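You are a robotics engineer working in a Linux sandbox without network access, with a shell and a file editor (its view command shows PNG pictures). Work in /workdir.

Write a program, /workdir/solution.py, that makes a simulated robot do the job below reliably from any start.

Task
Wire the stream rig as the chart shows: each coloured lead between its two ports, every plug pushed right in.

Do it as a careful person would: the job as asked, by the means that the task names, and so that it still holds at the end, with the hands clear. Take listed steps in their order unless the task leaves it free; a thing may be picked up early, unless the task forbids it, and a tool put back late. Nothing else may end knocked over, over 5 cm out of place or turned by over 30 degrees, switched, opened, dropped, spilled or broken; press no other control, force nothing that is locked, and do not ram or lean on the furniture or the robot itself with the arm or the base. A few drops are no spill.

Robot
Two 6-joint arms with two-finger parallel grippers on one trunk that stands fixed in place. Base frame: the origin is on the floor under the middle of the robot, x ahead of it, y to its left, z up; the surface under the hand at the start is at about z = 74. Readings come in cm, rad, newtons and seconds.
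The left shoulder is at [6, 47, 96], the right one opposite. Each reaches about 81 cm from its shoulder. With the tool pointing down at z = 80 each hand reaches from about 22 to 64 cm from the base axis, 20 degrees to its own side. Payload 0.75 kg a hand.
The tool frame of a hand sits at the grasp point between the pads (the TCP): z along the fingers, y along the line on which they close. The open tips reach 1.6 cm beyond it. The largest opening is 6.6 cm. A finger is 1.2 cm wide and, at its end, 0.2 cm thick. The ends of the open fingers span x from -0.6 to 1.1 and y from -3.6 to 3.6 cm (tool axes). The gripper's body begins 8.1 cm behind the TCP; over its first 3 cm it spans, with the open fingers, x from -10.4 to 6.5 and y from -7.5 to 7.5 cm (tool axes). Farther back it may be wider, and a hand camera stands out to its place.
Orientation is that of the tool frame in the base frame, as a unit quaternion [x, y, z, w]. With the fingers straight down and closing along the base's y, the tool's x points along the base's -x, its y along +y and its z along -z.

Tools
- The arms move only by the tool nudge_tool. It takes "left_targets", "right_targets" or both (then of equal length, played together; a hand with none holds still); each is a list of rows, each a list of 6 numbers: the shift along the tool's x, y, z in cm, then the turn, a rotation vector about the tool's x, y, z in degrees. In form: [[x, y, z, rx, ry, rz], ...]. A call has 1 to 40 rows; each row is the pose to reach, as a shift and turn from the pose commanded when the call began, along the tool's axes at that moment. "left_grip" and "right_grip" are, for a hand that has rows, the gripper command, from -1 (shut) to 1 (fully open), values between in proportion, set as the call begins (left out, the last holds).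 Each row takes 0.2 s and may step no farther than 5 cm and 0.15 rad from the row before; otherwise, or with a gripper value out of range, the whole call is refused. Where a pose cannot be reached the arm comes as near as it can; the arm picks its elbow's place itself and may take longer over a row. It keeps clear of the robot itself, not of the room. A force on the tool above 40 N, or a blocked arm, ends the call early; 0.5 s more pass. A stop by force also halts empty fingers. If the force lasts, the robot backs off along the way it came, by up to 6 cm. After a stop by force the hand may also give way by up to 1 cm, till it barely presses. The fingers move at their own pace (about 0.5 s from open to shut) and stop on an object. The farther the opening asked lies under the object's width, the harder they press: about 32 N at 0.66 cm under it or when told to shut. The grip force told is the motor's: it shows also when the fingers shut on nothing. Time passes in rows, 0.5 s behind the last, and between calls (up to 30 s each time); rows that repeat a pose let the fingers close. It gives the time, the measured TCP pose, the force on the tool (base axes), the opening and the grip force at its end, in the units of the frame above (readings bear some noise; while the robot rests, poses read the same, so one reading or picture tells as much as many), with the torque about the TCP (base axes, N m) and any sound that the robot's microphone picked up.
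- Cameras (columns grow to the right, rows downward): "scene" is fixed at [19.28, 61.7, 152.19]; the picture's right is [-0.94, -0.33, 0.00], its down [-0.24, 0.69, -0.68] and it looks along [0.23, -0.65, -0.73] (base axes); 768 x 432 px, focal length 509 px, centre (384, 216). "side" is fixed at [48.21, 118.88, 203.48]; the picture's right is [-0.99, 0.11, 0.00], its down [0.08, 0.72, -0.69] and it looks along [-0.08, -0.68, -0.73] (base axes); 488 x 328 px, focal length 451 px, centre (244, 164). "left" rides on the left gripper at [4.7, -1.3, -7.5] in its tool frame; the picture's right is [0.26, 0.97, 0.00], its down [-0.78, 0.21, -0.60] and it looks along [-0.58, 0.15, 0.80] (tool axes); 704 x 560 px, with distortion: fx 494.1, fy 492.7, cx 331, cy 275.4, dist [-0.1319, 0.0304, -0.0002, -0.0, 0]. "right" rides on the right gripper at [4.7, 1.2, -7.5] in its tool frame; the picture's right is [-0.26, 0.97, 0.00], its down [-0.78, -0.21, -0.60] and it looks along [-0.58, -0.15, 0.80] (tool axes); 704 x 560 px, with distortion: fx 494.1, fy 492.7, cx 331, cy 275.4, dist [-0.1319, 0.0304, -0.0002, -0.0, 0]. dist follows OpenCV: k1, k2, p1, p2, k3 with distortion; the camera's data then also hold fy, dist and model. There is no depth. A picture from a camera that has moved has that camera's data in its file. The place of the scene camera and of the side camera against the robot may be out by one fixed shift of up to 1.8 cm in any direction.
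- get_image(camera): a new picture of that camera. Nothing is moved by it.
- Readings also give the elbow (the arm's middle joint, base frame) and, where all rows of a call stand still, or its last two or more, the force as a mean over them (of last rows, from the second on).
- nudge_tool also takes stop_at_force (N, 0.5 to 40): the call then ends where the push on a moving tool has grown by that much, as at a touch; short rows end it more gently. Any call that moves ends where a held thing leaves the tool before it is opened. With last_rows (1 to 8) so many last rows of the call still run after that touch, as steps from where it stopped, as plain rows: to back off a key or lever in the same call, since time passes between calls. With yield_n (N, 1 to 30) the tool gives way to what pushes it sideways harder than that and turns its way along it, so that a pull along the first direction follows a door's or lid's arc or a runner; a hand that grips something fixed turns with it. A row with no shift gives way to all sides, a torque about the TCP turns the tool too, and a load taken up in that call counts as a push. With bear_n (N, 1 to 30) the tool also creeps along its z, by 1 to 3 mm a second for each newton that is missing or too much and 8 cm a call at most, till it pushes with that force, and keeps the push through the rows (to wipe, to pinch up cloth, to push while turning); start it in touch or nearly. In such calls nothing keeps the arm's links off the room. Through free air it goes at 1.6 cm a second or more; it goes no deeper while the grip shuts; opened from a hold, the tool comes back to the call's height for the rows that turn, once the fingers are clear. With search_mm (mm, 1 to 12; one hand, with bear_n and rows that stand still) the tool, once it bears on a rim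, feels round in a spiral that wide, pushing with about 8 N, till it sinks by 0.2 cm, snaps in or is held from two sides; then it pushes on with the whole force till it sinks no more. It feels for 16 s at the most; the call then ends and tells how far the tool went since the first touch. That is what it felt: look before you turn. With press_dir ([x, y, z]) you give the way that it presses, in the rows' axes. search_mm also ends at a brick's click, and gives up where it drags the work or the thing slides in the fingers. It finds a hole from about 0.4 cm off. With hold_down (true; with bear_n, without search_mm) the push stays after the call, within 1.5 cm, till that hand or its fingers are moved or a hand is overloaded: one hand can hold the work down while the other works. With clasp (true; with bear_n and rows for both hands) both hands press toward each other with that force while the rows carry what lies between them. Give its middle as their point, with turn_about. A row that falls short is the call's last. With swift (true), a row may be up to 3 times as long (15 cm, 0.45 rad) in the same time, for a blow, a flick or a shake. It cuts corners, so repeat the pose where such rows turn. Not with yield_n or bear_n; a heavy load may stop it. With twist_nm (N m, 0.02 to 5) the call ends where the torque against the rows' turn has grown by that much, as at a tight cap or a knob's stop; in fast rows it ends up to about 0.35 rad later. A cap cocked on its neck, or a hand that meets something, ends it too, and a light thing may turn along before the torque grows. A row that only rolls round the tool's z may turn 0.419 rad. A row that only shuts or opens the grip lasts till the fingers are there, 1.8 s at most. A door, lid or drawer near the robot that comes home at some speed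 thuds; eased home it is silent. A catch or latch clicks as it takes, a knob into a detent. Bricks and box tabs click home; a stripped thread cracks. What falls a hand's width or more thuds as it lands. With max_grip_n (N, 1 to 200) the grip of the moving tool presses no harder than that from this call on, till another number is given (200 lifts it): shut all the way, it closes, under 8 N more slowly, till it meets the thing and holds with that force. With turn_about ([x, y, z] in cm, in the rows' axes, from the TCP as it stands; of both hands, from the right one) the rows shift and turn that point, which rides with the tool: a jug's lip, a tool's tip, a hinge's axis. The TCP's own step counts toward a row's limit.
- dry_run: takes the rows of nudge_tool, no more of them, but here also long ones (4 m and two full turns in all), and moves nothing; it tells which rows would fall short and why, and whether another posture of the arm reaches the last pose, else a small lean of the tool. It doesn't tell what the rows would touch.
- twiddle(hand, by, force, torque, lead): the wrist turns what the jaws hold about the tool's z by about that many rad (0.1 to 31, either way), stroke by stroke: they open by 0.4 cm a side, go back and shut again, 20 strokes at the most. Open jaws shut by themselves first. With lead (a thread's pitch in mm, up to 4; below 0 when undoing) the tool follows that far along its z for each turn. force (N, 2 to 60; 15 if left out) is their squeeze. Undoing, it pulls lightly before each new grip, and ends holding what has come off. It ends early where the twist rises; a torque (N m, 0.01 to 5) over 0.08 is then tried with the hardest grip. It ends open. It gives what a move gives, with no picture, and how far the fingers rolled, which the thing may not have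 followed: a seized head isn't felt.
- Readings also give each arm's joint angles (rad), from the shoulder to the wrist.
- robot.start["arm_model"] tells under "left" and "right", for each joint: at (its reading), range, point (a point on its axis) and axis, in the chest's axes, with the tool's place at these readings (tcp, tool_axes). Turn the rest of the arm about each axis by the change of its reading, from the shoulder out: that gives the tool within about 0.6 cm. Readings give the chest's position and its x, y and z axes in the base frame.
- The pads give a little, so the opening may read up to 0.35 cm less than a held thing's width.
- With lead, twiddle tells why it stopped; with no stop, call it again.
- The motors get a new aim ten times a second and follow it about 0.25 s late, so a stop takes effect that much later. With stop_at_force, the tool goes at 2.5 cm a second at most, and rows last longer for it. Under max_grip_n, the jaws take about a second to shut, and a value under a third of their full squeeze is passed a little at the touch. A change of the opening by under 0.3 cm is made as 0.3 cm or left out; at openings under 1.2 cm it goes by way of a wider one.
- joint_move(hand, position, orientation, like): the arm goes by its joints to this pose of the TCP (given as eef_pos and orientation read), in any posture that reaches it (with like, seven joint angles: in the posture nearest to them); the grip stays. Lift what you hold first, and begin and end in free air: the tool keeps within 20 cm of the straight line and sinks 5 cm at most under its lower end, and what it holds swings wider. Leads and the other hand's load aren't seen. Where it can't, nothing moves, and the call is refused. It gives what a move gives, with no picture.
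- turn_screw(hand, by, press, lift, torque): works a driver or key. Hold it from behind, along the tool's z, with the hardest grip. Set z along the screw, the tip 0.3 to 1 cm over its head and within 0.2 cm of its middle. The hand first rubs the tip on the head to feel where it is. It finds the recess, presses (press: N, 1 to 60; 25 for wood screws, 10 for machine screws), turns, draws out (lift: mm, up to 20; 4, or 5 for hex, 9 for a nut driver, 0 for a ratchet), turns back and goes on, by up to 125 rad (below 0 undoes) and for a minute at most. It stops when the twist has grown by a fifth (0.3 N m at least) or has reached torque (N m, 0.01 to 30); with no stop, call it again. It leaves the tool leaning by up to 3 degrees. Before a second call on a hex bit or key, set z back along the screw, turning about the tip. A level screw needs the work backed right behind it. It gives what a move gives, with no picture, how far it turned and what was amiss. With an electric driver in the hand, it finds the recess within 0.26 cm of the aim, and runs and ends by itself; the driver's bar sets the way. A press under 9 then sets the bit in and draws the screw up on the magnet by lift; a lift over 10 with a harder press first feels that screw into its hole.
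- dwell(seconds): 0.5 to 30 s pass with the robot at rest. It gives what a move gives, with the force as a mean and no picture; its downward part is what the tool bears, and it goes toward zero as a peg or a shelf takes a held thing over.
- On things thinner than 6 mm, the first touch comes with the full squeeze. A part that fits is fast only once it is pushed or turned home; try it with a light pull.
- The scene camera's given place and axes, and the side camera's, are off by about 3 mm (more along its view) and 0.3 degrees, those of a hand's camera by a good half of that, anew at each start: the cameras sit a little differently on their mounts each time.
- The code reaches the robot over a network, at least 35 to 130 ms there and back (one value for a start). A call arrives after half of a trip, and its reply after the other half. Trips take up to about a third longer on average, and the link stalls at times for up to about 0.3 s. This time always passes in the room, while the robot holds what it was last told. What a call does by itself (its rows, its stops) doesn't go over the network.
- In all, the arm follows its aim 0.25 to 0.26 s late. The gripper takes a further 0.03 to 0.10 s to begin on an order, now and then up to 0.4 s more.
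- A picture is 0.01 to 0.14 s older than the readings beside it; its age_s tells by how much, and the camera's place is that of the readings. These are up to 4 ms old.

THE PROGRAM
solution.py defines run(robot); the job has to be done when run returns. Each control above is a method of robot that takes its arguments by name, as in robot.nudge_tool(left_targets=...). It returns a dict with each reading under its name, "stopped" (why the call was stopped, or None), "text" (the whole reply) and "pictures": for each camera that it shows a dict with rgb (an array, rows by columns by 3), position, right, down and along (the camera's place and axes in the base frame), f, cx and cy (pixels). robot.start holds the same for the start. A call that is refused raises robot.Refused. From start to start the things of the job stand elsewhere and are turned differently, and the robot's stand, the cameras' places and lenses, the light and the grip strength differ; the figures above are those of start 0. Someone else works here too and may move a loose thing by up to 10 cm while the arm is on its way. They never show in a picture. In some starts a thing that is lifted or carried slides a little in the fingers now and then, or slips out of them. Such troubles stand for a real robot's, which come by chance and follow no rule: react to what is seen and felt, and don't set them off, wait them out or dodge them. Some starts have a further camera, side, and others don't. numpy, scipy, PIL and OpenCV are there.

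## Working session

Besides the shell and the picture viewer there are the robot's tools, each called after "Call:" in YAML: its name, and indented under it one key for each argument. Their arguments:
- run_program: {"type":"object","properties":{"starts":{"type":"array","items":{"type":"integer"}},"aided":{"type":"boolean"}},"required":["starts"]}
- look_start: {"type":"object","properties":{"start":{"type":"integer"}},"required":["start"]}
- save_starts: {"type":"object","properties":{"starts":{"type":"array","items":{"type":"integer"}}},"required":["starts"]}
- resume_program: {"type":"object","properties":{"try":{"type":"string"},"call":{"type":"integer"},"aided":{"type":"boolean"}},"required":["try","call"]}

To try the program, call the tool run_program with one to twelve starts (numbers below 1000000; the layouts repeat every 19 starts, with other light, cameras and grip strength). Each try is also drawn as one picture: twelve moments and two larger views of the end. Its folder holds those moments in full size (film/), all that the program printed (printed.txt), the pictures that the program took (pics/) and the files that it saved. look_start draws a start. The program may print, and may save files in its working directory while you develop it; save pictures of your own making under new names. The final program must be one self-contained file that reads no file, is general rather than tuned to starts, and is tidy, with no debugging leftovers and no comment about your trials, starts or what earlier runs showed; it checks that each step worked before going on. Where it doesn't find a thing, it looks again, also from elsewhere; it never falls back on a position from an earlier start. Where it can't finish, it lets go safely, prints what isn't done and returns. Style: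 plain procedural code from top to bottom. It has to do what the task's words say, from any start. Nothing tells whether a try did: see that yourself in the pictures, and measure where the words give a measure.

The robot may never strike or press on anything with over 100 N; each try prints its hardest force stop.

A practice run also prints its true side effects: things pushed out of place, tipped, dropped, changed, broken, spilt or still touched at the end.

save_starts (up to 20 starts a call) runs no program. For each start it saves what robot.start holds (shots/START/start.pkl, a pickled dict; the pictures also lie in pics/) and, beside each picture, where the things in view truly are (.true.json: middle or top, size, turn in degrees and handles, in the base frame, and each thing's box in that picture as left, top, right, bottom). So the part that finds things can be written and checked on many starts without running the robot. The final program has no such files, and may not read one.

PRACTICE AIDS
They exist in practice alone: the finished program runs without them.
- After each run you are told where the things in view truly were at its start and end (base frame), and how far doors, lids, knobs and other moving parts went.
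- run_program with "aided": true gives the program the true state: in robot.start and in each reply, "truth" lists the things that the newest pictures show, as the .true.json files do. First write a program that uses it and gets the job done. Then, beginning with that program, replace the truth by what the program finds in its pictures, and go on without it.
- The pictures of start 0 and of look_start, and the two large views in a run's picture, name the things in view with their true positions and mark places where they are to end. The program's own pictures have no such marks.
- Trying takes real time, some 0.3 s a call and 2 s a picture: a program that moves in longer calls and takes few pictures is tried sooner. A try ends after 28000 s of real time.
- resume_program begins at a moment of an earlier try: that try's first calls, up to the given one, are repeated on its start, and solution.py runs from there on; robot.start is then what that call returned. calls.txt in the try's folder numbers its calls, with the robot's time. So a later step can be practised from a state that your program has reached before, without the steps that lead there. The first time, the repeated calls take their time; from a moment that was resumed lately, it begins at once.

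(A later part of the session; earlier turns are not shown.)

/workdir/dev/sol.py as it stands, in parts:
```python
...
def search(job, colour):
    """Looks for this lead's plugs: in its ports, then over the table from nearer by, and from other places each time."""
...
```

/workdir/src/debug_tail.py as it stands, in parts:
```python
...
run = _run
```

Call:
run_program:
  starts: [38,40,43,50,25,26,27,28,29,30,34,36]

```text
start 38: the program ran to its end; ended at 1395 s after 935 calls; force stops 0; side effects: none; picture: runs/029_start38/film.png
truly, at the start (base frame, cm): blue lead middle [37.8, 27.3, 74.3]; blue plug middle [48.5, 27.7, 74.7], turned -102.0 degrees; blue plug middle [47.5, 22.6, 74.7], turned -102.0 degrees; red lead middle [40.6, 9.5, 74.4]; red plug middle [48.3, 16.6, 74.5], turned -61.0 degrees; red plug middle [50.5, 11.9, 74.5], turned -60.0 degrees; black lead middle [33.3, 8.4, 74.6]; black plug middle [40.7, 15.9, 74.6], turned -58.0 degrees; black plug middle [42.4, 11.4, 74.7], turned -51.0 degrees; purple lead middle [34.3, 6.1, 74.5]; purple plug middle [43.9, 2.6, 74.6], turned -126.0 degrees; purple plug middle [41.9, -1.0, 74.6], turned -119.0 degrees; yellow lead middle [39.6, -10.2, 74.3]; yellow plug middle [49.6, -7.0, 74.7], turned -87.0 degrees; yellow plug middle [49.9, -12.1, 74.7], turned -87.0 degrees; orange lead middle [36.6, -17.0, 74.3]
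truly, at the end (base frame, cm): blue lead middle [43.8, 26.5, 76.4]; blue plug middle [52.6, 37.2, 78.0], turned -90.0 degrees; blue plug middle [52.6, 16.4, 78.0], turned -90.0 degrees; red lead middle [43.7, 12.0, 76.6]; red plug middle [52.2, 22.3, 78.0], turned -88.0 degrees; red plug middle [52.2, 1.6, 78.0], turned -90.0 degrees; black lead middle [42.5, 29.8, 76.4]; black plug middle [52.1, 32.8, 78.0], turned -90.0 degrees; black plug middle [52.2, 26.8, 78.0], turned -90.0 degrees; purple lead middle [42.4, -5.8, 76.2]; purple plug middle [52.2, -2.8, 78.0], turned -90.0 degrees; purple plug middle [52.2, -8.8, 77.9], turned -90.0 degrees; yellow lead middle [42.7, 9.1, 76.1]; yellow plug middle [52.6, 12.0, 78.0], turned -90.0 degrees; yellow plug middle [52.6, 6.0, 78.0], turned -90.0 degrees; orange lead middle [43.4, -24.6, 76.3]
Every plug was seen to be home in its port.
real 1651s cpu 125s pics 140 rss 289

start 40: the program ran to its end; ended at 1225 s after 886 calls; force stops 1, the hardest at 40 N; side effects: none; picture: runs/029_start40/film.png
truly, at the start (base frame, cm): blue lead middle [34.5, 26.9, 74.3]; blue plug middle [45.0, 28.6, 74.7], turned -95.0 degrees; blue plug middle [44.6, 23.4, 74.7], turned -95.0 degrees; red lead middle [39.9, 16.7, 74.3]; red plug middle [50.3, 16.5, 74.5], turned -106.0 degrees; red plug middle [48.9, 11.5, 74.5], turned -106.0 degrees; black lead middle [39.3, 3.1, 74.3]; black plug middle [49.5, 3.5, 74.6], turned -103.0 degrees; black plug middle [48.4, -1.6, 74.6], turned -103.0 degrees; purple lead middle [33.9, -11.0, 74.3]; purple plug middle [44.1, -8.0, 74.5], turned -84.0 degrees; purple plug middle [43.9, -13.6, 74.8], turned -90.0 degrees; yellow lead middle [40.5, -16.6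, 74.4]; yellow plug middle [50.7, -18.8, 74.7], turned -117.0 degrees; yellow plug middle [48.4, -23.5, 74.7], turned -117.0 degrees; orange lead middle [35.6, -32.0, 74.3]
truly, at the end (base frame, cm): blue lead middle [43.7, 16.8, 76.8]; blue plug middle [52.6, 27.2, 77.9], turned -90.0 degrees; blue plug middle [52.6, 6.4, 78.0], turned -90.0 degrees; red lead middle [43.8, 2.1, 76.7]; red plug middle [52.2, 12.4, 78.0], turned -90.0 degrees; red plug middle [52.2, -8.4, 78.0], turned -90.0 degrees; black lead middle [42.5, 19.7, 75.9]; black plug middle [52.2, 22.8, 77.9], turned -90.0 degrees; black plug middle [52.2, 16.8, 77.9], turned -90.0 degrees; purple lead middle [42.4, -15.8, 76.1]; purple plug middle [52.2, -12.8, 78.0], turned -90.0 degrees; purple plug middle [52.2, -18.8, 78.0], turned -90.0 degrees; yellow lead middle [42.7, -1.0, 76.1]; yellow plug middle [52.6, 2.0, 78.0], turned -90.0 degrees; yellow plug middle [52.6, -4.0, 78.0], turned -90.0 degrees; orange lead middle [43.2, -34.8, 76.7]
Every plug was seen to be home in its port.
real 1464s cpu 120s pics 145 rss 306

start 43: the program ran to its end; ended at 1814 s after 1276 calls; force stops 0; side effects: none; picture: runs/029_start43/film.png
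truly, at the start (base frame, cm): blue lead middle [41.0, 30.8, 74.3]; blue plug middle [49.5, 37.4, 74.7], turned -66.0 degrees; blue plug middle [51.6, 32.6, 74.7], turned -66.0 degrees; red lead middle [37.6, 22.9, 74.3]; red plug middle [47.2, 26.8, 74.5], turned -82.0 degrees; red plug middle [47.8, 21.6, 74.5], turned -83.0 degrees; black lead middle [41.2, 10.0, 74.4]; black plug middle [50.6, 15.6, 74.6], turned -70.0 degrees; black plug middle [50.7, 10.4, 74.6], turned -68.0 degrees; purple lead middle [38.9, 3.4, 74.5]; purple plug middle [49.2, 4.2, 74.5], turned -101.0 degrees; purple plug middle [48.5, -1.0, 74.5], turned -99.0 degrees; yellow lead middle [38.0, -7.1, 74.3]; yellow plug middle [48.2, -4.6, 74.7], turned -90.0 degrees; yellow plug middle [48.1, -9.8, 74.7], turned -90.0 degrees; orange lead middle [29.2, -21.2, 74.3]
truly, at the end (base frame, cm): blue lead middle [44.1, 27.3, 76.2]; blue plug middle [52.6, 37.2, 78.0], turned -89.0 degrees; blue plug middle [52.6, 16.5, 78.0], turned -91.0 degrees; red lead middle [43.7, 12.4, 77.0]; red plug middle [52.2, 22.4, 77.9], turned -90.0 degrees; red plug middle [52.2, 1.6, 78.0], turned -90.0 degrees; black lead middle [42.4, 29.8, 76.5]; black plug middle [52.1, 32.8, 78.0], turned -90.0 degrees; black plug middle [52.2, 26.8, 78.0], turned -90.0 degrees; purple lead middle [42.2, -5.5, 76.8]; purple plug middle [52.2, -2.8, 78.0], turned -90.0 degrees; purple plug middle [52.2, -8.8, 78.0], turned -90.0 degrees; yellow lead middle [43.9, 7.6, 76.1]; yellow plug middle [52.6, 6.0, 78.0], turned -90.0 degrees; yellow plug middle [52.6, 12.0, 78.0], turned -90.0 degrees; orange lead middle [43.3, -24.8, 76.3]
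Every plug was seen to be home in its port.
real 2182s cpu 211s pics 258 rss 361

start 50: the program ran to its end; ended at 1133 s after 837 calls; force stops 0; side effects: none; picture: runs/029_start50/film.png
truly, at the start (base frame, cm): blue lead middle [35.1, 38.5, 74.3]; blue plug middle [45.6, 40.7, 74.7], turned -92.0 degrees; blue plug middle [45.4, 35.5, 74.7], turned -92.0 degrees; red lead middle [36.7, 22.5, 74.4]; red plug middle [46.2, 27.0, 74.5], turned -79.0 degrees; red plug middle [46.9, 21.9, 74.5], turned -78.0 degrees; black lead middle [38.8, 16.1, 74.4]; black plug middle [48.8, 14.6, 74.6], turned -113.0 degrees; black plug middle [47.2, 10.3, 74.6], turned -112.0 degrees; purple lead middle [34.9, -0.3, 74.3]; purple plug middle [44.1, 4.5, 74.5], turned -77.0 degrees; purple plug middle [45.3, -0.6, 74.5], turned -77.0 degrees; yellow lead middle [36.4, -8.2, 74.3]; yellow plug middle [46.7, -6.5, 74.7], turned -95.0 degrees; yellow plug middle [46.2, -11.7, 74.7], turned -95.0 degrees; orange lead middle [38.8, -16.0, 74.3]
truly, at the end (base frame, cm): blue lead middle [43.8, 26.8, 76.3]; blue plug middle [52.5, 37.2, 78.0], turned -89.0 degrees; blue plug middle [52.6, 16.4, 78.0], turned -90.0 degrees; red lead middle [44.0, 12.7, 76.0]; red plug middle [52.1, 22.3, 77.9], turned -87.0 degrees; red plug middle [52.1, 1.7, 78.0], turned -92.0 degrees; black lead middle [42.5, 29.5, 76.6]; black plug middle [52.2, 32.8, 78.0], turned -90.0 degrees; black plug middle [52.2, 26.8, 78.0], turned -90.0 degrees; purple lead middle [42.3, -5.8, 76.1]; purple plug middle [52.2, -2.8, 78.0], turned -90.0 degrees; purple plug middle [52.2, -8.8, 77.9], turned -90.0 degrees; yellow lead middle [42.7, 9.0, 76.4]; yellow plug middle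 [52.6, 12.0, 78.0], turned -90.0 degrees; yellow plug middle [52.6, 6.0, 78.0], turned -90.0 degrees; orange lead middle [43.3, -24.8, 76.6]
Every plug was seen to be home in its port.
real 1391s cpu 110s pics 143 rss 361

start 25: the program ran to its end; ended at 1029 s after 744 calls; force stops 0; side effects: none; picture: runs/029_start25/film.png
truly, at the start (base frame, cm): blue lead middle [26.9, 25.7, 74.3]; blue plug middle [37.2, 28.8, 74.7], turned -88.0 degrees; blue plug middle [37.4, 23.6, 74.7], turned -88.0 degrees; red lead middle [35.7, 31.2, 74.4]; red plug middle [46.0, 31.4, 74.5], turned -104.0 degrees; red plug middle [44.7, 26.3, 74.5], turned -104.0 degrees; black lead middle [36.1, 16.0, 74.3]; black plug middle [46.1, 18.4, 74.6], turned -91.0 degrees; black plug middle [46.0, 13.2, 74.6], turned -91.0 degrees; purple lead middle [34.4, 2.6, 74.3]; purple plug middle [43.5, 7.6, 74.5], turned -75.0 degrees; purple plug middle [44.8, 2.6, 74.5], turned -75.0 degrees; yellow lead middle [27.2, -1.0, 74.4]; yellow plug middle [37.6, -2.1, 74.7], turned -108.0 degrees; yellow plug middle [35.8, -7.0, 74.7], turned -112.0 degrees; orange lead middle [33.9, -10.4, 74.3]
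truly, at the end (base frame, cm): blue lead middle [38.7, 31.9, 76.6]; blue plug middle [47.6, 42.2, 78.0], turned -90.0 degrees; blue plug middle [47.6, 21.4, 78.0], turned -91.0 degrees; red lead middle [38.8, 17.1, 76.5]; red plug middle [47.2, 27.4, 78.0], turned -90.0 degrees; red plug middle [47.2, 6.6, 78.0], turned -91.0 degrees; black lead middle [37.5, 35.0, 76.0]; black plug middle [47.1, 37.8, 78.0], turned -90.0 degrees; black plug middle [47.1, 31.9, 77.9], turned -92.0 degrees; purple lead middle [37.3, -0.8, 76.3]; purple plug middle [47.2, 2.2, 78.0], turned -90.0 degrees; purple plug middle [47.2, -3.8, 78.0], turned -90.0 degrees; yellow lead middle [38.2, 13.3, 76.5]; yellow plug middle [47.6, 11.0, 78.0], turned -90.0 degrees; yellow plug middle [47.6, 17.0, 78.0], turned -90.0 degrees; orange lead middle [38.3, -19.9, 76.3]
Every plug was seen to be home in its port.
real 1248s cpu 92s pics 126 rss 315

start 26: the program ran to its end; ended at 7403 s after 4997 calls; force stops 2, the hardest at 40 N; side effects: none; picture: runs/029_start26/film.png
truly, at the start (base frame, cm): blue lead middle [29.9, 28.8, 74.3]; blue plug middle [40.5, 30.0, 74.7], turned -98.0 degrees; blue plug middle [39.8, 24.8, 74.7], turned -98.0 degrees; red lead middle [36.7, 16.8, 74.3]; red plug middle [46.9, 18.9, 74.5], turned -93.0 degrees; red plug middle [46.6, 13.7, 74.5], turned -93.0 degrees; black lead middle [33.7, 8.2, 74.3]; black plug middle [43.9, 9.5, 74.6], turned -98.0 degrees; black plug middle [43.2, 4.3, 74.6], turned -98.0 degrees; purple lead middle [34.0, 0.0, 74.4]; purple plug middle [44.2, -2.5, 74.5], turned -118.0 degrees; purple plug middle [41.3, -7.7, 74.6], turned -122.0 degrees; yellow lead middle [40.0, -8.3, 74.3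]; yellow plug middle [50.4, -9.3, 74.7], turned -111.0 degrees; yellow plug middle [48.6, -14.2, 74.7], turned -110.0 degrees; orange lead middle [32.4, -23.7, 74.3]
truly, at the end (base frame, cm): blue lead middle [34.7, 28.8, 74.3]; blue plug middle [44.5, 32.6, 74.7], turned -89.0 degrees; blue plug middle [45.6, 25.6, 74.7], turned -92.0 degrees; red lead middle [34.4, -28.9, 74.8]; red plug middle [44.5, -27.0, 74.8], turned -95.0 degrees; red plug middle [44.3, -31.8, 74.7], turned -91.0 degrees; black lead middle [34.2, -36.6, 74.3]; black plug middle [43.7, -34.4, 74.6], turned -95.0 degrees; black plug middle [44.4, -39.1, 74.6], turned -91.0 degrees; purple lead middle [42.3, -10.8, 76.1]; purple plug middle [52.2, -7.8, 77.9], turned -90.0 degrees; purple plug middle [52.2, -13.8, 77.9], turned -90.0 degrees; yellow lead middle [25.6, 7.0, 68.0]; yellow plug middle [38.1, 6.4, 74.7], turned -165.0 degrees; yellow plug middle [24.2, 7.5, 52.0], turned -164.0 degrees; orange lead middle [43.4, -29.8, 76.1]
Not done: CONSOLE LAN, CONSOLE VIDEO, CAPTURE VIDEO, CAPTURE USB, ROUTER LAN 1, ROUTER LAN 2, MINI PC LAN, MINI PC USB 1 (last trouble: the yellow plug sits badly in the fingers).
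real 8358s cpu 556s pics 962 rss 582

start 27: the program ran to its end; ended at 1114 s after 758 calls; force stops 1, the hardest at 41 N; side effects: none; picture: runs/029_start27/film.png
truly, at the start (base frame, cm): blue lead middle [35.4, 29.9, 74.3]; blue plug middle [46.1, 29.5, 74.7], turned -106.0 degrees; blue plug middle [44.7, 24.6, 74.7], turned -106.0 degrees; red lead middle [34.2, 11.9, 74.3]; red plug middle [43.3, 16.7, 74.5], turned -75.0 degrees; red plug middle [44.6, 11.6, 74.5], turned -75.0 degrees; black lead middle [26.0, 2.8, 74.4]; black plug middle [34.9, 8.2, 74.6], turned -72.0 degrees; black plug middle [35.9, 3.5, 74.7], turned -70.0 degrees; purple lead middle [36.0, 3.6, 74.3]; purple plug middle [46.0, 6.7, 74.5], turned -87.0 degrees; purple plug middle [46.2, 1.5, 74.5], turned -87.0 degrees; yellow lead middle [33.9, -16.8, 74.3]; yellow plug middle [42.2, -10.3, 74.7], turned -66.0 degrees; yellow plug middle [44.3, -15.1, 74.7], turned -66.0 degrees; orange lead middle [31.6, -24.3, 74.3]
truly, at the end (base frame, cm): blue lead middle [38.7, 21.4, 76.1]; blue plug middle [47.4, 32.1, 78.0], turned -86.0 degrees; blue plug middle [47.6, 11.4, 78.0], turned -90.0 degrees; red lead middle [38.7, 7.2, 76.8]; red plug middle [47.2, 17.4, 78.0], turned -89.0 degrees; red plug middle [47.2, -3.4, 78.0], turned -91.0 degrees; black lead middle [39.6, 27.8, 77.5]; black plug middle [47.2, 21.8, 78.0], turned -90.0 degrees; black plug middle [47.2, 27.8, 78.1], turned -90.0 degrees; purple lead middle [37.3, -10.8, 76.1]; purple plug middle [47.2, -7.8, 78.0], turned -90.0 degrees; purple plug middle [47.2, -13.8, 77.9], turned -90.0 degrees; yellow lead middle [37.7, 4.1, 76.1]; yellow plug middle [47.6, 7.0, 78.0],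 turned -90.0 degrees; yellow plug middle [47.6, 1.0, 78.0], turned -90.0 degrees; orange lead middle [38.3, -29.8, 76.4]
Every plug was seen to be home in its port.
real 1307s cpu 110s pics 130 rss 297

start 28: the program ran to its end; ended at 1084 s after 795 calls; force stops 1, the hardest at 40 N; side effects: none; picture: runs/029_start28/film.png
truly, at the start (base frame, cm): blue lead middle [33.6, 20.3, 74.3]; blue plug middle [41.9, 27.0, 74.7], turned -65.0 degrees; blue plug middle [44.1, 22.3, 74.7], turned -65.0 degrees; red lead middle [32.9, 10.0, 74.3]; red plug middle [41.2, 16.2, 74.5], turned -68.0 degrees; red plug middle [43.1, 11.3, 74.5], turned -68.0 degrees; black lead middle [35.6, -2.1, 74.3]; black plug middle [43.8, 4.0, 74.6], turned -67.0 degrees; black plug middle [45.7, -0.8, 74.6], turned -71.0 degrees; purple lead middle [31.5, -7.6, 74.4]; purple plug middle [41.4, -7.5, 74.6], turned -103.0 degrees; purple plug middle [41.6, -10.3, 74.5], turned -95.0 degrees; yellow lead middle [35.1, -15.0, 74.3]; yellow plug middle [45.5, -16.8, 74.7], turned -113.0 degrees; yellow plug middle [43.1, -21.4, 74.7], turned -114.0 degrees; orange lead middle [27.6, -34.9, 74.3]
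truly, at the end (base frame, cm): blue lead middle [39.7, 14.8, 76.7]; blue plug middle [47.5, 27.0, 78.0], turned -84.0 degrees; blue plug middle [47.5, 6.3, 78.1], turned -87.0 degrees; red lead middle [38.6, 2.2, 76.9]; red plug middle [47.0, 12.2, 78.1], turned -85.0 degrees; red plug middle [47.2, -8.4, 78.0], turned -91.0 degrees; black lead middle [37.3, 19.7, 77.4]; black plug middle [47.2, 22.8, 78.0], turned -90.0 degrees; black plug middle [47.2, 16.8, 78.0], turned -89.0 degrees; purple lead middle [37.2, -15.2, 77.0]; purple plug middle [47.2, -12.8, 78.0], turned -91.0 degrees; purple plug middle [47.2, -18.8, 78.0], turned -91.0 degrees; yellow lead middle [37.6, -0.6, 76.5]; yellow plug middle [47.6, 2.0, 78.0], turned -90.0 degrees; yellow plug middle [47.6, -4.0, 78.0], turned -90.0 degrees; orange lead middle [38.3, -34.9, 76.3]
Every plug was seen to be home in its port.
real 1330s cpu 110s pics 137 rss 316

start 29: the program ran to its end; ended at 2300 s after 1601 calls; force stops 0; side effects: none; picture: runs/029_start29/film.png
truly, at the start (base frame, cm): blue lead middle [32.1, 33.0, 74.3]; blue plug middle [42.6, 30.6, 74.7], turned -117.0 degrees; blue plug middle [40.2, 26.0, 74.7], turned -117.0 degrees; red lead middle [31.1, 19.9, 74.3]; red plug middle [41.4, 18.3, 74.5], turned -113.0 degrees; red plug middle [39.3, 13.6, 74.5], turned -113.0 degrees; black lead middle [31.2, 4.7, 74.4]; black plug middle [40.9, 8.0, 74.7], turned -86.0 degrees; black plug middle [41.2, 2.8, 74.6], turned -86.0 degrees; purple lead middle [41.2, 7.8, 74.3]; purple plug middle [51.5, 7.3, 74.5], turned -107.0 degrees; purple plug middle [50.0, 2.3, 74.5], turned -107.0 degrees; yellow lead middle [40.3, -11.4, 74.3]; yellow plug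 middle [48.2, -4.7, 74.7], turned -64.0 degrees; yellow plug middle [50.5, -9.3, 74.7], turned -64.0 degrees; orange lead middle [36.5, -26.5, 74.3]
truly, at the end (base frame, cm): blue lead middle [43.7, 21.7, 76.0]; blue plug middle [52.5, 32.1, 78.0], turned -85.0 degrees; blue plug middle [52.6, 11.5, 78.0], turned -93.0 degrees; red lead middle [38.0, 19.0, 75.2]; red plug middle [52.2, 17.4, 78.0], turned -91.0 degrees; red plug middle [36.9, 18.8, 75.0], turned -32.0 degrees; black lead middle [38.2, 22.3, 75.9]; black plug middle [52.2, 27.7, 78.0], turned 91.0 degrees; black plug middle [37.0, 12.6, 74.9], turned 18.0 degrees; purple lead middle [42.3, -10.8, 76.0]; purple plug middle [52.2, -7.8, 78.0], turned -90.0 degrees; purple plug middle [52.1, -13.8, 77.8], turned -90.0 degrees; yellow lead middle [42.6, 5.4, 77.2]; yellow plug middle [52.5, 7.0, 78.0], turned -90.0 degrees; yellow plug middle [52.5, 1.1, 78.0], turned -93.0 degrees; orange lead middle [43.3, -29.9, 76.1]
Not done: CAPTURE VIDEO, MINI PC USB 1 (last trouble: the red plug was not gripped properly).
real 2784s cpu 228s pics 290 rss 392

start 30: the program ran to its end; ended at 988 s after 713 calls; force stops 0; side effects: none; picture: runs/029_start30/film.png
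truly, at the start (base frame, cm): blue lead middle [35.9, 25.9, 74.3]; blue plug middle [43.9, 33.2, 74.7], turned -62.0 degrees; blue plug middle [46.1, 28.5, 74.7], turned -61.0 degrees; red lead middle [32.3, 18.9, 74.4]; red plug middle [42.0, 22.7, 74.6], turned -83.0 degrees; red plug middle [42.7, 17.4, 74.5], turned -85.0 degrees; black lead middle [37.6, 6.5, 74.3]; black plug middle [46.5, 11.3, 74.6], turned -76.0 degrees; black plug middle [47.8, 6.3, 74.6], turned -76.0 degrees; purple lead middle [39.7, -0.7, 74.3]; purple plug middle [50.0, 0.8, 74.5], turned -97.0 degrees; purple plug middle [49.4, -4.4, 74.5], turned -97.0 degrees; yellow lead middle [39.9, -13.7, 74.3]; yellow plug middle [49.5, -9.5, 74.7], turned -80.0 degrees; yellow plug middle [50.4, -14.6, 74.7], turned -80.0 degrees; orange lead middle [28.4, -17.0, 74.3]
truly, at the end (base frame, cm): blue lead middle [43.8, 21.9, 76.0]; blue plug middle [52.6, 32.2, 78.0], turned -89.0 degrees; blue plug middle [52.6, 11.4, 78.0], turned -91.0 degrees; red lead middle [43.9, 7.1, 76.2]; red plug middle [52.2, 17.4, 78.0], turned -89.0 degrees; red plug middle [52.2, -3.4, 78.0], turned -91.0 degrees; black lead middle [42.5, 24.8, 76.5]; black plug middle [52.2, 27.8, 78.0], turned -90.0 degrees; black plug middle [52.2, 21.8, 78.0], turned -90.0 degrees; purple lead middle [42.3, -10.8, 76.1]; purple plug middle [52.2, -7.8, 78.0], turned -90.0 degrees; purple plug middle [52.2, -13.8, 77.9], turned -90.0 degrees; yellow lead middle [42.7, 3.8, 76.2]; yellow plug middle [52.6, 7.0, 78.0], turned -90.0 degrees; yellow plug middle [52.6, 1.0, 78.0], turned -89.0 degrees; orange lead middle [44.1, -30.1, 77.4]
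Every plug was seen to be home in its port.
real 1192s cpu 95s pics 114 rss 312

start 34: the program ran to its end; ended at 1204 s after 833 calls; force stops 0; side effects: none; picture: runs/029_start34/film.png
truly, at the start (base frame, cm): blue lead middle [36.3, 17.8, 74.3]; blue plug middle [46.6, 16.0, 74.7], turned -109.0 degrees; blue plug middle [44.9, 11.1, 74.7], turned -109.0 degrees; red lead middle [25.1, 7.6, 74.3]; red plug middle [33.1, 14.3, 74.5], turned -65.0 degrees; red plug middle [35.3, 9.6, 74.5], turned -65.0 degrees; black lead middle [35.3, 5.3, 74.3]; black plug middle [45.9, 5.0, 74.6], turned -126.0 degrees; black plug middle [42.8, 0.8, 74.6], turned -126.0 degrees; purple lead middle [28.4, -9.6, 74.3]; purple plug middle [38.6, -7.4, 74.5], turned -92.0 degrees; purple plug middle [38.4, -12.6, 74.5], turned -92.0 degrees; yellow lead middle [26.8, -17.8, 74.3]; yellow plug middle [37.2, -17.0, 74.7], turned -100.0 degrees; yellow plug middle [36.3, -22.1, 74.7], turned -100.0 degrees; orange lead middle [25.3, -36.1, 74.3]
truly, at the end (base frame, cm): blue lead middle [38.7, 17.0, 76.5]; blue plug middle [47.6, 27.1, 78.0], turned -88.0 degrees; blue plug middle [47.6, 6.4, 78.0], turned -90.0 degrees; red lead middle [38.8, 2.1, 76.3]; red plug middle [47.2, 12.4, 78.0], turned -88.0 degrees; red plug middle [47.2, -8.3, 78.0], turned -93.0 degrees; black lead middle [38.4, 17.0, 76.2]; black plug middle [47.2, 22.8, 78.0], turned -90.0 degrees; black plug middle [47.2, 16.8, 78.0], turned -90.0 degrees; purple lead middle [37.3, -15.8, 76.1]; purple plug middle [47.2, -12.8, 77.9], turned -90.0 degrees; purple plug middle [47.2, -18.8, 78.0], turned -90.0 degrees; yellow lead middle [37.7, -1.0, 76.2]; yellow plug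 middle [47.6, 2.0, 78.0], turned -90.0 degrees; yellow plug middle [47.6, -4.0, 78.0], turned -90.0 degrees; orange lead middle [38.4, -34.8, 76.1]
Every plug was seen to be home in its port.
real 1435s cpu 118s pics 147 rss 313

start 36: the program ran to its end; ended at 3057 s after 2076 calls; force stops 0; side effects: rig blue lead a on the floor; rig blue lead b on the floor; picture: runs/029_start36/film.png
truly, at the start (base frame, cm): blue lead middle [41.1, 33.5, 74.3]; blue plug middle [48.9, 40.8, 74.7], turned -61.0 degrees; blue plug middle [51.4, 36.2, 74.7], turned -61.0 degrees; red lead middle [31.7, 26.9, 74.3]; red plug middle [42.1, 27.0, 74.5], turned -102.0 degrees; red plug middle [40.9, 22.0, 74.5], turned -104.0 degrees; black lead middle [33.8, 12.7, 74.3]; black plug middle [43.3, 16.6, 74.6], turned -83.0 degrees; black plug middle [43.9, 11.4, 74.6], turned -83.0 degrees; purple lead middle [39.0, 4.3, 74.3]; purple plug middle [48.9, 7.3, 74.5], turned -87.0 degrees; purple plug middle [49.2, 2.1, 74.5], turned -87.0 degrees; yellow lead middle [38.2, -13.8, 74.3]; yellow plug middle [45.5, -6.4, 74.7], turned -59.0 degrees; yellow plug middle [48.2, -10.8, 74.7], turned -59.0 degrees; orange lead middle [39.1, -24.6, 74.3]
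truly, at the end (base frame, cm): blue lead middle [40.3, 47.1, 0.4]; blue plug middle [51.2, 53.7, 0.8], turned 136.0 degrees; blue plug middle [36.1, 58.8, 0.9], turned 180.0 degrees; red lead middle [43.7, 12.0, 76.8]; red plug middle [52.2, 22.4, 78.0], turned -90.0 degrees; red plug middle [52.2, 1.6, 78.0], turned -90.0 degrees; black lead middle [42.4, 29.8, 76.7]; black plug middle [52.2, 32.8, 78.0], turned -90.0 degrees; black plug middle [52.1, 26.8, 78.0], turned -90.0 degrees; purple lead middle [42.3, -5.7, 76.2]; purple plug middle [52.2, -2.8, 78.0], turned -90.0 degrees; purple plug middle [52.2, -8.8, 77.9], turned -90.0 degrees; yellow lead middle [42.7, 9.0, 76.1]; yellow plug middle [52.6, 12.0, 78.0], turned -90.0 degrees; yellow plug middle [52.6, 6.0, 78.0], turned -90.0 degrees; orange lead middle [43.3, -24.5, 76.6]
Not done: CONSOLE LAN, ROUTER LAN 1 (last trouble: None).
real 3148s cpu 463s pics 842 rss 471
```

```bash
cd /workdir/dev; cat > sq.py <<'EOF'
import sys,re,glob,subprocess,os
# short summary: only steps with trouble
for d in sorted(glob.glob(f'/workdir/runs/{sys.argv[1]}_start*'),key=lambda d:int(d.split('start')[1])):
    tag=os.path.basename(d); L=subprocess.run(['python3','sm.py',tag],capture_output=True,text=True,env=os.environ|{'N':'200'}).stdout.split('\n')[1:-1]
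    bad=[l for l in L if re.search(r'\[|<[a-z]|DRAG|UNHOOK|lost|lack|put|gap|far|push_again| - - ',l)]
    print('##',tag,'layout',int(tag.split('start')[1])%19,'steps',len(L),'carries',sum('>' in l.split()[2] for l in L if len(l.split())>2),open(d+'/printed.txt').read().strip().split('\n')[-2][:60])
    for l in bad[:int(os.environ.get('M',12))]: print('  ',l[:140])
EOF
python3 sq.py 029
```

```text
## 029_start25 layout 6 steps 23 carries 7 Every plug was seen to be home in its port.
   35s black -19,9>34 #0 B<R,P<Y l [:pinch]
   54s black -19,9>34 #1 B<R,P<Y l
   556s Pr(-3.9,-4.2,14;0.98) #14 r25 - - - +
   640s Pl(-5.0,0.4,25;0.99) #15 l20 - - - +
   848s Yl(-9.6,7.5,17;0.67) #19 R<Y ov 100 0.0,0.0 0.0 l15 [100:grip]
   868s Yl(-9.4,8.2,24;0.99) #20 R<Y l15 put-10.0,10.0,11
## 029_start26 layout 7 steps 81 carries 16 Not done: CONSOLE LAN, CONSOLE VIDEO, CAPTURE VIDEO, CAPTURE
   75s yellow -20,-3>0 #1 r lack[yellow] g0 g0
   146s green -22,-30>-14 #2 lostYr r lack[yellow] g0 g0
   216s Or(-12.1,-24.3,-6;0.97) #3 lostYl r10 + lack[yellow] g0 g0
   292s Ol(-10.4,-21.5,52;0.62) #4 lostYr r10 + lack[yellow] g0 g0
   374s black -26,12>-34 #5 lostYr r lack[yellow] g0 g0
   444s Gr(-11.2,-17.3,0;0.97) #6 K<O,lostYl r10 + lack[yellow] g0 g0
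   522s Gl(-10.2,-12.3,55;0.62) #7 K<O,O<G,lostYl r15 + lack[yellow] g0 g0
   603s Yl(-15.7,0.1,0;0.62) #8 K<O,lostYr l20 - [99:sits badly in the fingers] putNone
   794s Yl(-9.0,9.9,-0;0.62) #12 K<O [118:gone] lack[yellow] g0 g0
   829s Yr(-16.0,9.4,-1;0.62) #13 K<O,lostYl l40 - - - - - - - - [145:did not go into MINI PC LAN] putNone
   1018s Yl(-9.0,4.0,-1;0.62) #14 K<O [148:gone] lack[yellow] g0 g0
   1069s Yr(-15.3,3.6,-2;0.62) #15 K<O,lostYl l40 - - - - - - - - [175:did not go into MINI PC LAN] putNone
## 029_start27 layout 8 steps 30 carries 11 Every plug was seen to be home in its port.
   389s black -29,4>26 #9 G<R,O<R,P<K l
   424s purple -19,6>-34 #10 B<K,G<R,O<R r [49:pinch]
   443s purple -19,6>-34 #11 B<K,G<R,O<R r [51:pinch]
   462s Pl(-2.7,9.6,2;0.98) #12 B<K,G<R,O<R l40 put-6.0,9.6,1
   492s yellow -26,-3>15 #13 B<K,G<R,O<R l [56:pinch]
   518s Kl(-11.7,25.7,-21;0.76) #14 B<K,G<R,O<R l10 [59:stop 1 (left ]
   534s purple -20,3>-34 #15 B<K,G<R,O<R r [61:pinch]
   851s Kl(-3.6,21.6,-0;0.91) #23 B<K,Y<R DRAG l
   874s Kl(-11.3,19.6,-52;0.71) #24 K<B,B<K,Y<R DRAG l far4
   899s Kl(-16.6,24.4,-72;0.83) #25 B<K,Y<R ov 99 0.0,0.0 0.0 l10 + far4
   944s Rl(-9.5,12.0,-8;0.99) #26 Y<R l15 + far4
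   979s Rr(-9.9,6.0,-31;0.98) #27 B<R,Y<R l30 - - + gap4=0.28 gap4=0.24
## 029_start28 layout 9 steps 30 carries 8 Every plug was seen to be home in its port.
   35s red -22,15>18 #0 K<P l [:pinch]
   293s black -19,4>-4 #7 G<O,O<Y,Y<O r
   435s black -26,-5>22 #11 G<O,O<Y,P<K,Y<O l [53:pinch]
   461s black -26,-5>22 #12 G<O,O<Y,P<K,Y<O l
   572s Rr(-9.3,6.2,3;0.99) #15 G<O,O<Y,Y<O r15 [68:stop 6 (right] putNone
   803s Yl(-10.2,7.1,2;0.66) #21 R<Y l20 [97:grip]
   819s Yr(-9.5,5.6,7;0.73) #22 R<Y r15 [100:grip]
   833s Yr(-9.3,5.2,15;0.98) #23 R<Y r15 [103:grip]
   851s Yl(-10.3,7.4,-1;0.73) #24 R<Y l40 put-10.0,10.0,0
   928s Yr(-6.0,17.6,72;0.86) #26 R<Y,Y<B DRAG l [115:pinch]
   958s Yr(-5.8,17.4,70;0.84) #27 R<Y,Y<B ov 118 0.8,0.3 3.1 r35 [118:grip]
   981s Yr(-5.6,17.5,65;0.91) #28 R<Y,Y<B l15 put-10.0,9.0,32
## 029_start29 layout 10 steps 85 carries 27 Not done: CAPTURE VIDEO, MINI PC USB 1 (last trouble: the re
   184s black -29,7>-34 #4 P<K r
   608s Rr(-6.5,9.4,-34;0.89) #14 R<Y ov 73 -0.4,1.0 3.1 l20 [73:grip]
   629s Rr(-7.1,7.8,-42;0.98) #15 R<Y ov 76 0.1,-0.3 0.0 l20 put-10.0,1.2,-20
   658s UNHOOK Rr(-11.1,0.8,-63;0.99) #16 R<Y,Y<R l20 put-6.6,7.0,-10
   682s Rr(-6.3,6.8,-37;0.99) #17 R<Y l25 put-10.0,1.2,-18
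   707s UNHOOK Rr(-10.9,0.8,-58;0.99) #18 R<Y,Y<R l20 put-6.8,6.7,-10
   730s Rr(-6.4,6.7,-35;0.98) #19 R<Y l20 put-10.0,1.2,-17
   754s UNHOOK Rr(-10.6,1.0,-55;0.99) #20 R<Y,Y<R l20 put-6.6,6.8,-10
   778s Rr(-6.4,7.0,-33;0.99) #21 R<Y l45 - - - - +
   971s black -27,-32>4 #24 r
   1012s UNHOOK Kl(-14.3,5.3,-59;0.69) #25 K<R,K<Y,Y<K ov 121 0.0,0.0 3.1 r-10 put-8.2,-30.1,-81
   1039s black -15,-12>4 #26 K<Y,G<K,O<K,P<K,R<K r [123:pinch]
## 029_start30 layout 11 steps 25 carries 10 Every plug was seen to be home in its port.
   71s orange -29,-14>-33 #1 B<R,Y<O r [13:pinch]
   249s black -22,8>-4 #6 B<R r
   357s Br(-2.9,30.6,-4;0.99) #9 P<K l10 [42:sits badly in the fingers] putNone
   429s black -26,-4>27 #11 P<K l
## 029_start34 layout 15 steps 34 carries 10 Every plug was seen to be home in its port.
   49s black -19,14>36 #0 l [:pinch]
   71s black -19,14>36 #1 l [18:pinch]
   93s black -19,14>36 #2
   93s Kr(-6.1,8.7,-31;0.95) #2 l15 put-6.0,8.7,-15
   150s black -20,11>36 #4 l
   591s Bl(-6.1,23.4,31;0.97) #15 B<K,O<Y ov 69 0.0,0.0 0.0 l15 [69:grip]
   612s Bl(-6.0,23.5,30;0.97) #16 B<K,O<Y ov 72 0.0,0.0 0.0 l15 put-8.5,26.5,15
   683s Rl(-9.5,7.8,-15;0.99) #18 O<Y l15 - + gap2=0.27
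   930s Yl(-11.1,8.4,-15;0.62) #24 R<Y l20 [108:grip]
   948s Yr(-10.7,6.5,-8;0.78) #25 R<Y r15 [111:grip]
   965s Yl(-10.9,8.3,-14;0.62) #26 R<Y l15 [114:grip]
   984s Yr(-10.4,6.2,-8;0.82) #27 R<Y r15 [117:grip]
## 029_start36 layout 17 steps 16 carries 4 Not done: CONSOLE LAN, ROUTER LAN 1 (last trouble: None).
   36s blue -19,28>39 #0 l <thud,_thud> lack[blue] g0 g0
   100s black -26,10>34 #1 l lack[blue] g0 g0
   168s yellow -21,-19>14 #2 l lack[blue] g0 g0
   237s green -28,-41>-14 #3 r lack[blue] g0 g0
   293s Ol(-6.6,-21.1,23;0.96) #4 r15 + lack[blue] g0 g0
   359s Or(-4.1,-26.7,-17;0.87) #5 r15 + lack[blue] g0 g0
   424s Gr(-13.1,-14.4,-0;0.62) #6 r15 + lack[blue] g0 g0
   491s Gl(-10.8,-13.4,63;0.96) #7 O<G r15 + lack[blue] g0 g0
   562s Pr(-4.5,0.1,3;0.62) #8 r45 + lack[blue] g0 g0
   627s Pl(-6.0,3.2,38;0.62) #9 r30 - + lack[blue] g0 g0
   706s Yr(-9.3,13.3,13;0.62) #10 l20 - + lack[blue] g0 g0
   789s Yl(-9.6,17.6,51;0.62) #11 l15 + lack[blue] g0 g0
## 029_start38 layout 0 steps 34 carries 18 Every plug was seen to be home in its port.
   36s UNHOOK Pl(-9.8,0.8,-37;0.98) #0 K<P,P<K,P<R,R<K,R<P l15 put-9.5,7.9,30
   63s UNHOOK Kr(-12.3,10.4,34;0.90) #1 K<P,P<K,P<R,R<K ov 15 0.0,0.0 0.0 l15 put-9.9,2.8,1
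   632s black -26,-11>30 #16 K<P,Y<R l
   704s Rr(-8.8,6.0,-42;0.98) #18 K<P,Y<R l25 - - +
   1073s black -26,-11>28 #27 G<P l
   1113s Pl(-10.8,-10.1,13;0.98) #28 K<B,B<K,G<P r25 - - +
## 029_start40 layout 2 steps 33 carries 13 Every plug was seen to be home in its port.
   34s UNHOOK Pr(-9.8,-5.8,-0;0.98) #0 P<Y,Y<P r15 put-10.9,-9.7,-30
   56s black -20,13>34 #1 P<Y l
   356s Pl(-9.2,-0.6,36;0.99) #9 B<K r15 <thud> [40:stop 1 (right] putNone
   431s Yl(-10.5,4.7,-25;0.99) #11 B<K l35 [50:stop 1 (left ] putNone
   595s black -26,35>24 #15 B<K,Y<R l
   632s black -26,24>2 #16 B<K,Y<R l
   671s Ol(-10.3,-33.8,-19;0.98) #17 B<K,B<R,B<Y,R<K,Y<K,Y<R r0 - - [78:did not go into INTERFACE PHONES] putNone
   724s black -27,1>34 #18 B<K,B<R,B<Y,G<O,R<K,R<Y,Y<K l
   827s blue -27,3>32 #21 G<O,Y<R l [92:pinch]
   853s blue -27,5>32 #22 B<Y,G<O,Y<R l [94:pinch]
   870s Br(-9.8,0.4,-11;0.98) #23 B<Y,G<O,Y<R r15 put-11.0,0.4,-5
   1111s Br(-8.6,33.2,16;0.98) #29 l20 + gap5=0.23
## 029_start43 layout 5 steps 57 carries 9 Every plug was seen to be home in its port.
   34s UNHOOK Kr(-3.0,8.3,22;0.82) #0 K<P,P<K [12:gone]
   43s UNHOOK Kr(-3.0,8.3,22;0.58) #1 K<P,P<K [15:gone] lack[black] g0 g0
   77s Ol(-15.8,-18.0,17;0.62) #2 K<P,P<K,lostKr r10 + lack[black] g0 g0
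   140s Or(-4.4,-27.2,-20;0.98) #3 K<P,P<K,lostKr r15 + lack[black] g0 g0
   209s Gl(-15.6,-28.8,-3;0.87) #4 K<P,G<O,P<K,lostKr ov 52 -0.7,-0.6 5.3 r0 + lack[black] g0 g0
   277s Gr(-16.7,-31.1,-85;0.62) #5 K<P,P<K,lostKr r15 + lack[black] g0 g0
   343s yellow -22,-9>-34 #6 K<P,P<K,lostKr r lack[black] g0 g0
   410s Pr(-5.1,-2.9,-8;0.62) #7 K<P,P<K,Y<O,lostKr r35 - +
   461s Pl(-2.7,2.6,19;0.98) #8 K<P,P<K,Y<O r40 - - +
   530s black -9,-4>-4 #9 K<P,P<K,Y<O
   530s Kr(-7.0,8.6,56;0.86) #9 K<P,P<K,Y<O l15 put-6.0,8.6,28
   617s Br(-2.5,31.0,10;0.98) #12 K<R,Y<O l45 - - gap4=0.16
## 029_start50 layout 12 steps 30 carries 7 Every plug was seen to be home in its port.
   35s UNHOOK Kl(-4.9,12.6,-23;0.95) #0 K<R,R<K l15 put-4.6,23.0,19
   225s black -21,17>27 #5 l
   262s Rr(-9.3,0.2,-1;0.99) #6 l35 - - +
   630s UNHOOK Yr(-7.2,0.9,-33;0.97) #15 R<Y,Y<R ov 76 0.0,0.7 3.1 l15 [76:grip]
   651s Yr(-7.2,0.3,-36;0.98) #16 R<Y,Y<R ov 79 0.0,-0.7 0.0 l15 [79:grip]
   673s Yr(-5.3,1.5,-27;0.98) #17 R<Y,Y<R DRAG l
   796s Bl(-10.5,30.9,58;0.89) #20 B<K,R<B ov 98 -0.3,-0.3 3.1 l15 [98:grip]
   812s Bl(-10.2,30.8,58;0.85) #21 B<K,R<B ov 101 -0.6,-0.2 3.1 l10 [101:grip]
   828s Bl(-10.4,30.9,60;0.91) #22 B<K,R<B DRAG l <pop> far1 g0 far2 g0
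   868s black -25,28>4 #23 K<R,B<K,R<B l
   939s black -26,4>28 #25 K<R,R<K,Y<K l
   1052s Kr(-9.5,28.3,6;0.95) #28 B<K l10 + gap3=0.16
```

```bash
cd /workdir; ls; wc -l src/*; cat build.sh; ls dev; ls runs 2>/dev/null | tail -20
```

```text
build.sh
dev
old
pics
runs
shots
solution.py
src
start0
view
  289 src/1_core.py
  261 src/2_arm.py
  195 src/3_plug.py
  126 src/4_table.py
  187 src/5_plan.py
  620 src/6_job.py
   78 src/debug_tail.py
 1756 total
#!/bin/bash
cd /workdir
python3 - "$1" <<'PY'
import sys,glob
s="\n\n".join(open(f).read().strip("\n")+"\n" for f in sorted(glob.glob('src/[0-9]_*.py')))
open('dev/sol.py','w').write(s)
open('solution.py','w').write(s+("" if sys.argv[1]=="final" else open('src/debug_tail.py').read()))
PY
python3 -c "import sys; sys.path.insert(0,'dev'); import sol"
__pycache__
a1.py
a2.py
a3.py
arm.py
ba0.pkl
cache_0.pkl
cache_1.pkl
cache_10.pkl
cache_11.pkl
cache_12.pkl
cache_13.pkl
cache_14.pkl
cache_15.pkl
cache_16.pkl
cache_17.pkl
cache_18.pkl
cache_2.pkl
cache_3.pkl
cache_4.pkl
cache_5.pkl
cache_6.pkl
cache_7.pkl
cache_8.pkl
cache_9.pkl
cal4.pkl
cal8.pkl
core.py
dbg.py
exp1.py
exp2.py
exp3.py
exp4.py
exp5.py
exp6.py
exp7.py
fing.py
ins.py
jobs.pkl
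letters.pkl
lib.py
m_003_start0.pkl
meas.py
mont.py
p_003_start0.pkl
plug.py
rl.py
sfm.py
sfm2.py
show.py
sm.py
sol.py
sq.py
startviews.pkl
t_all.py
t_b2.py
t_blk.py
t_cal.py
t_chart.py
t_col.py
t_cov.py
t_cr.py
t_fit.py
t_fr.py
t_fr2.py
t_ik.py
t_lay.py
t_lk.py
t_loc.py
t_ov.py
t_ov2.py
t_ovl.py
t_pk.py
t_pl.py
t_plan.py
t_shape.py
t_shots.py
t_tab.py
t_tip.py
t_top.py
t_uh.py
t_un.py
t_x.py
tb.py
tex0.png
tex1.png
tex2.png
top.py
words.py
words2.py
027_start23
027_start24
027_start31
027_start32
028_start19
028_start21
028_start24
028_start31
029_start25
029_start26
029_start27
029_start28
029_start29
029_start30
029_start34
029_start36
029_start38
029_start40
029_start43
029_start50
```

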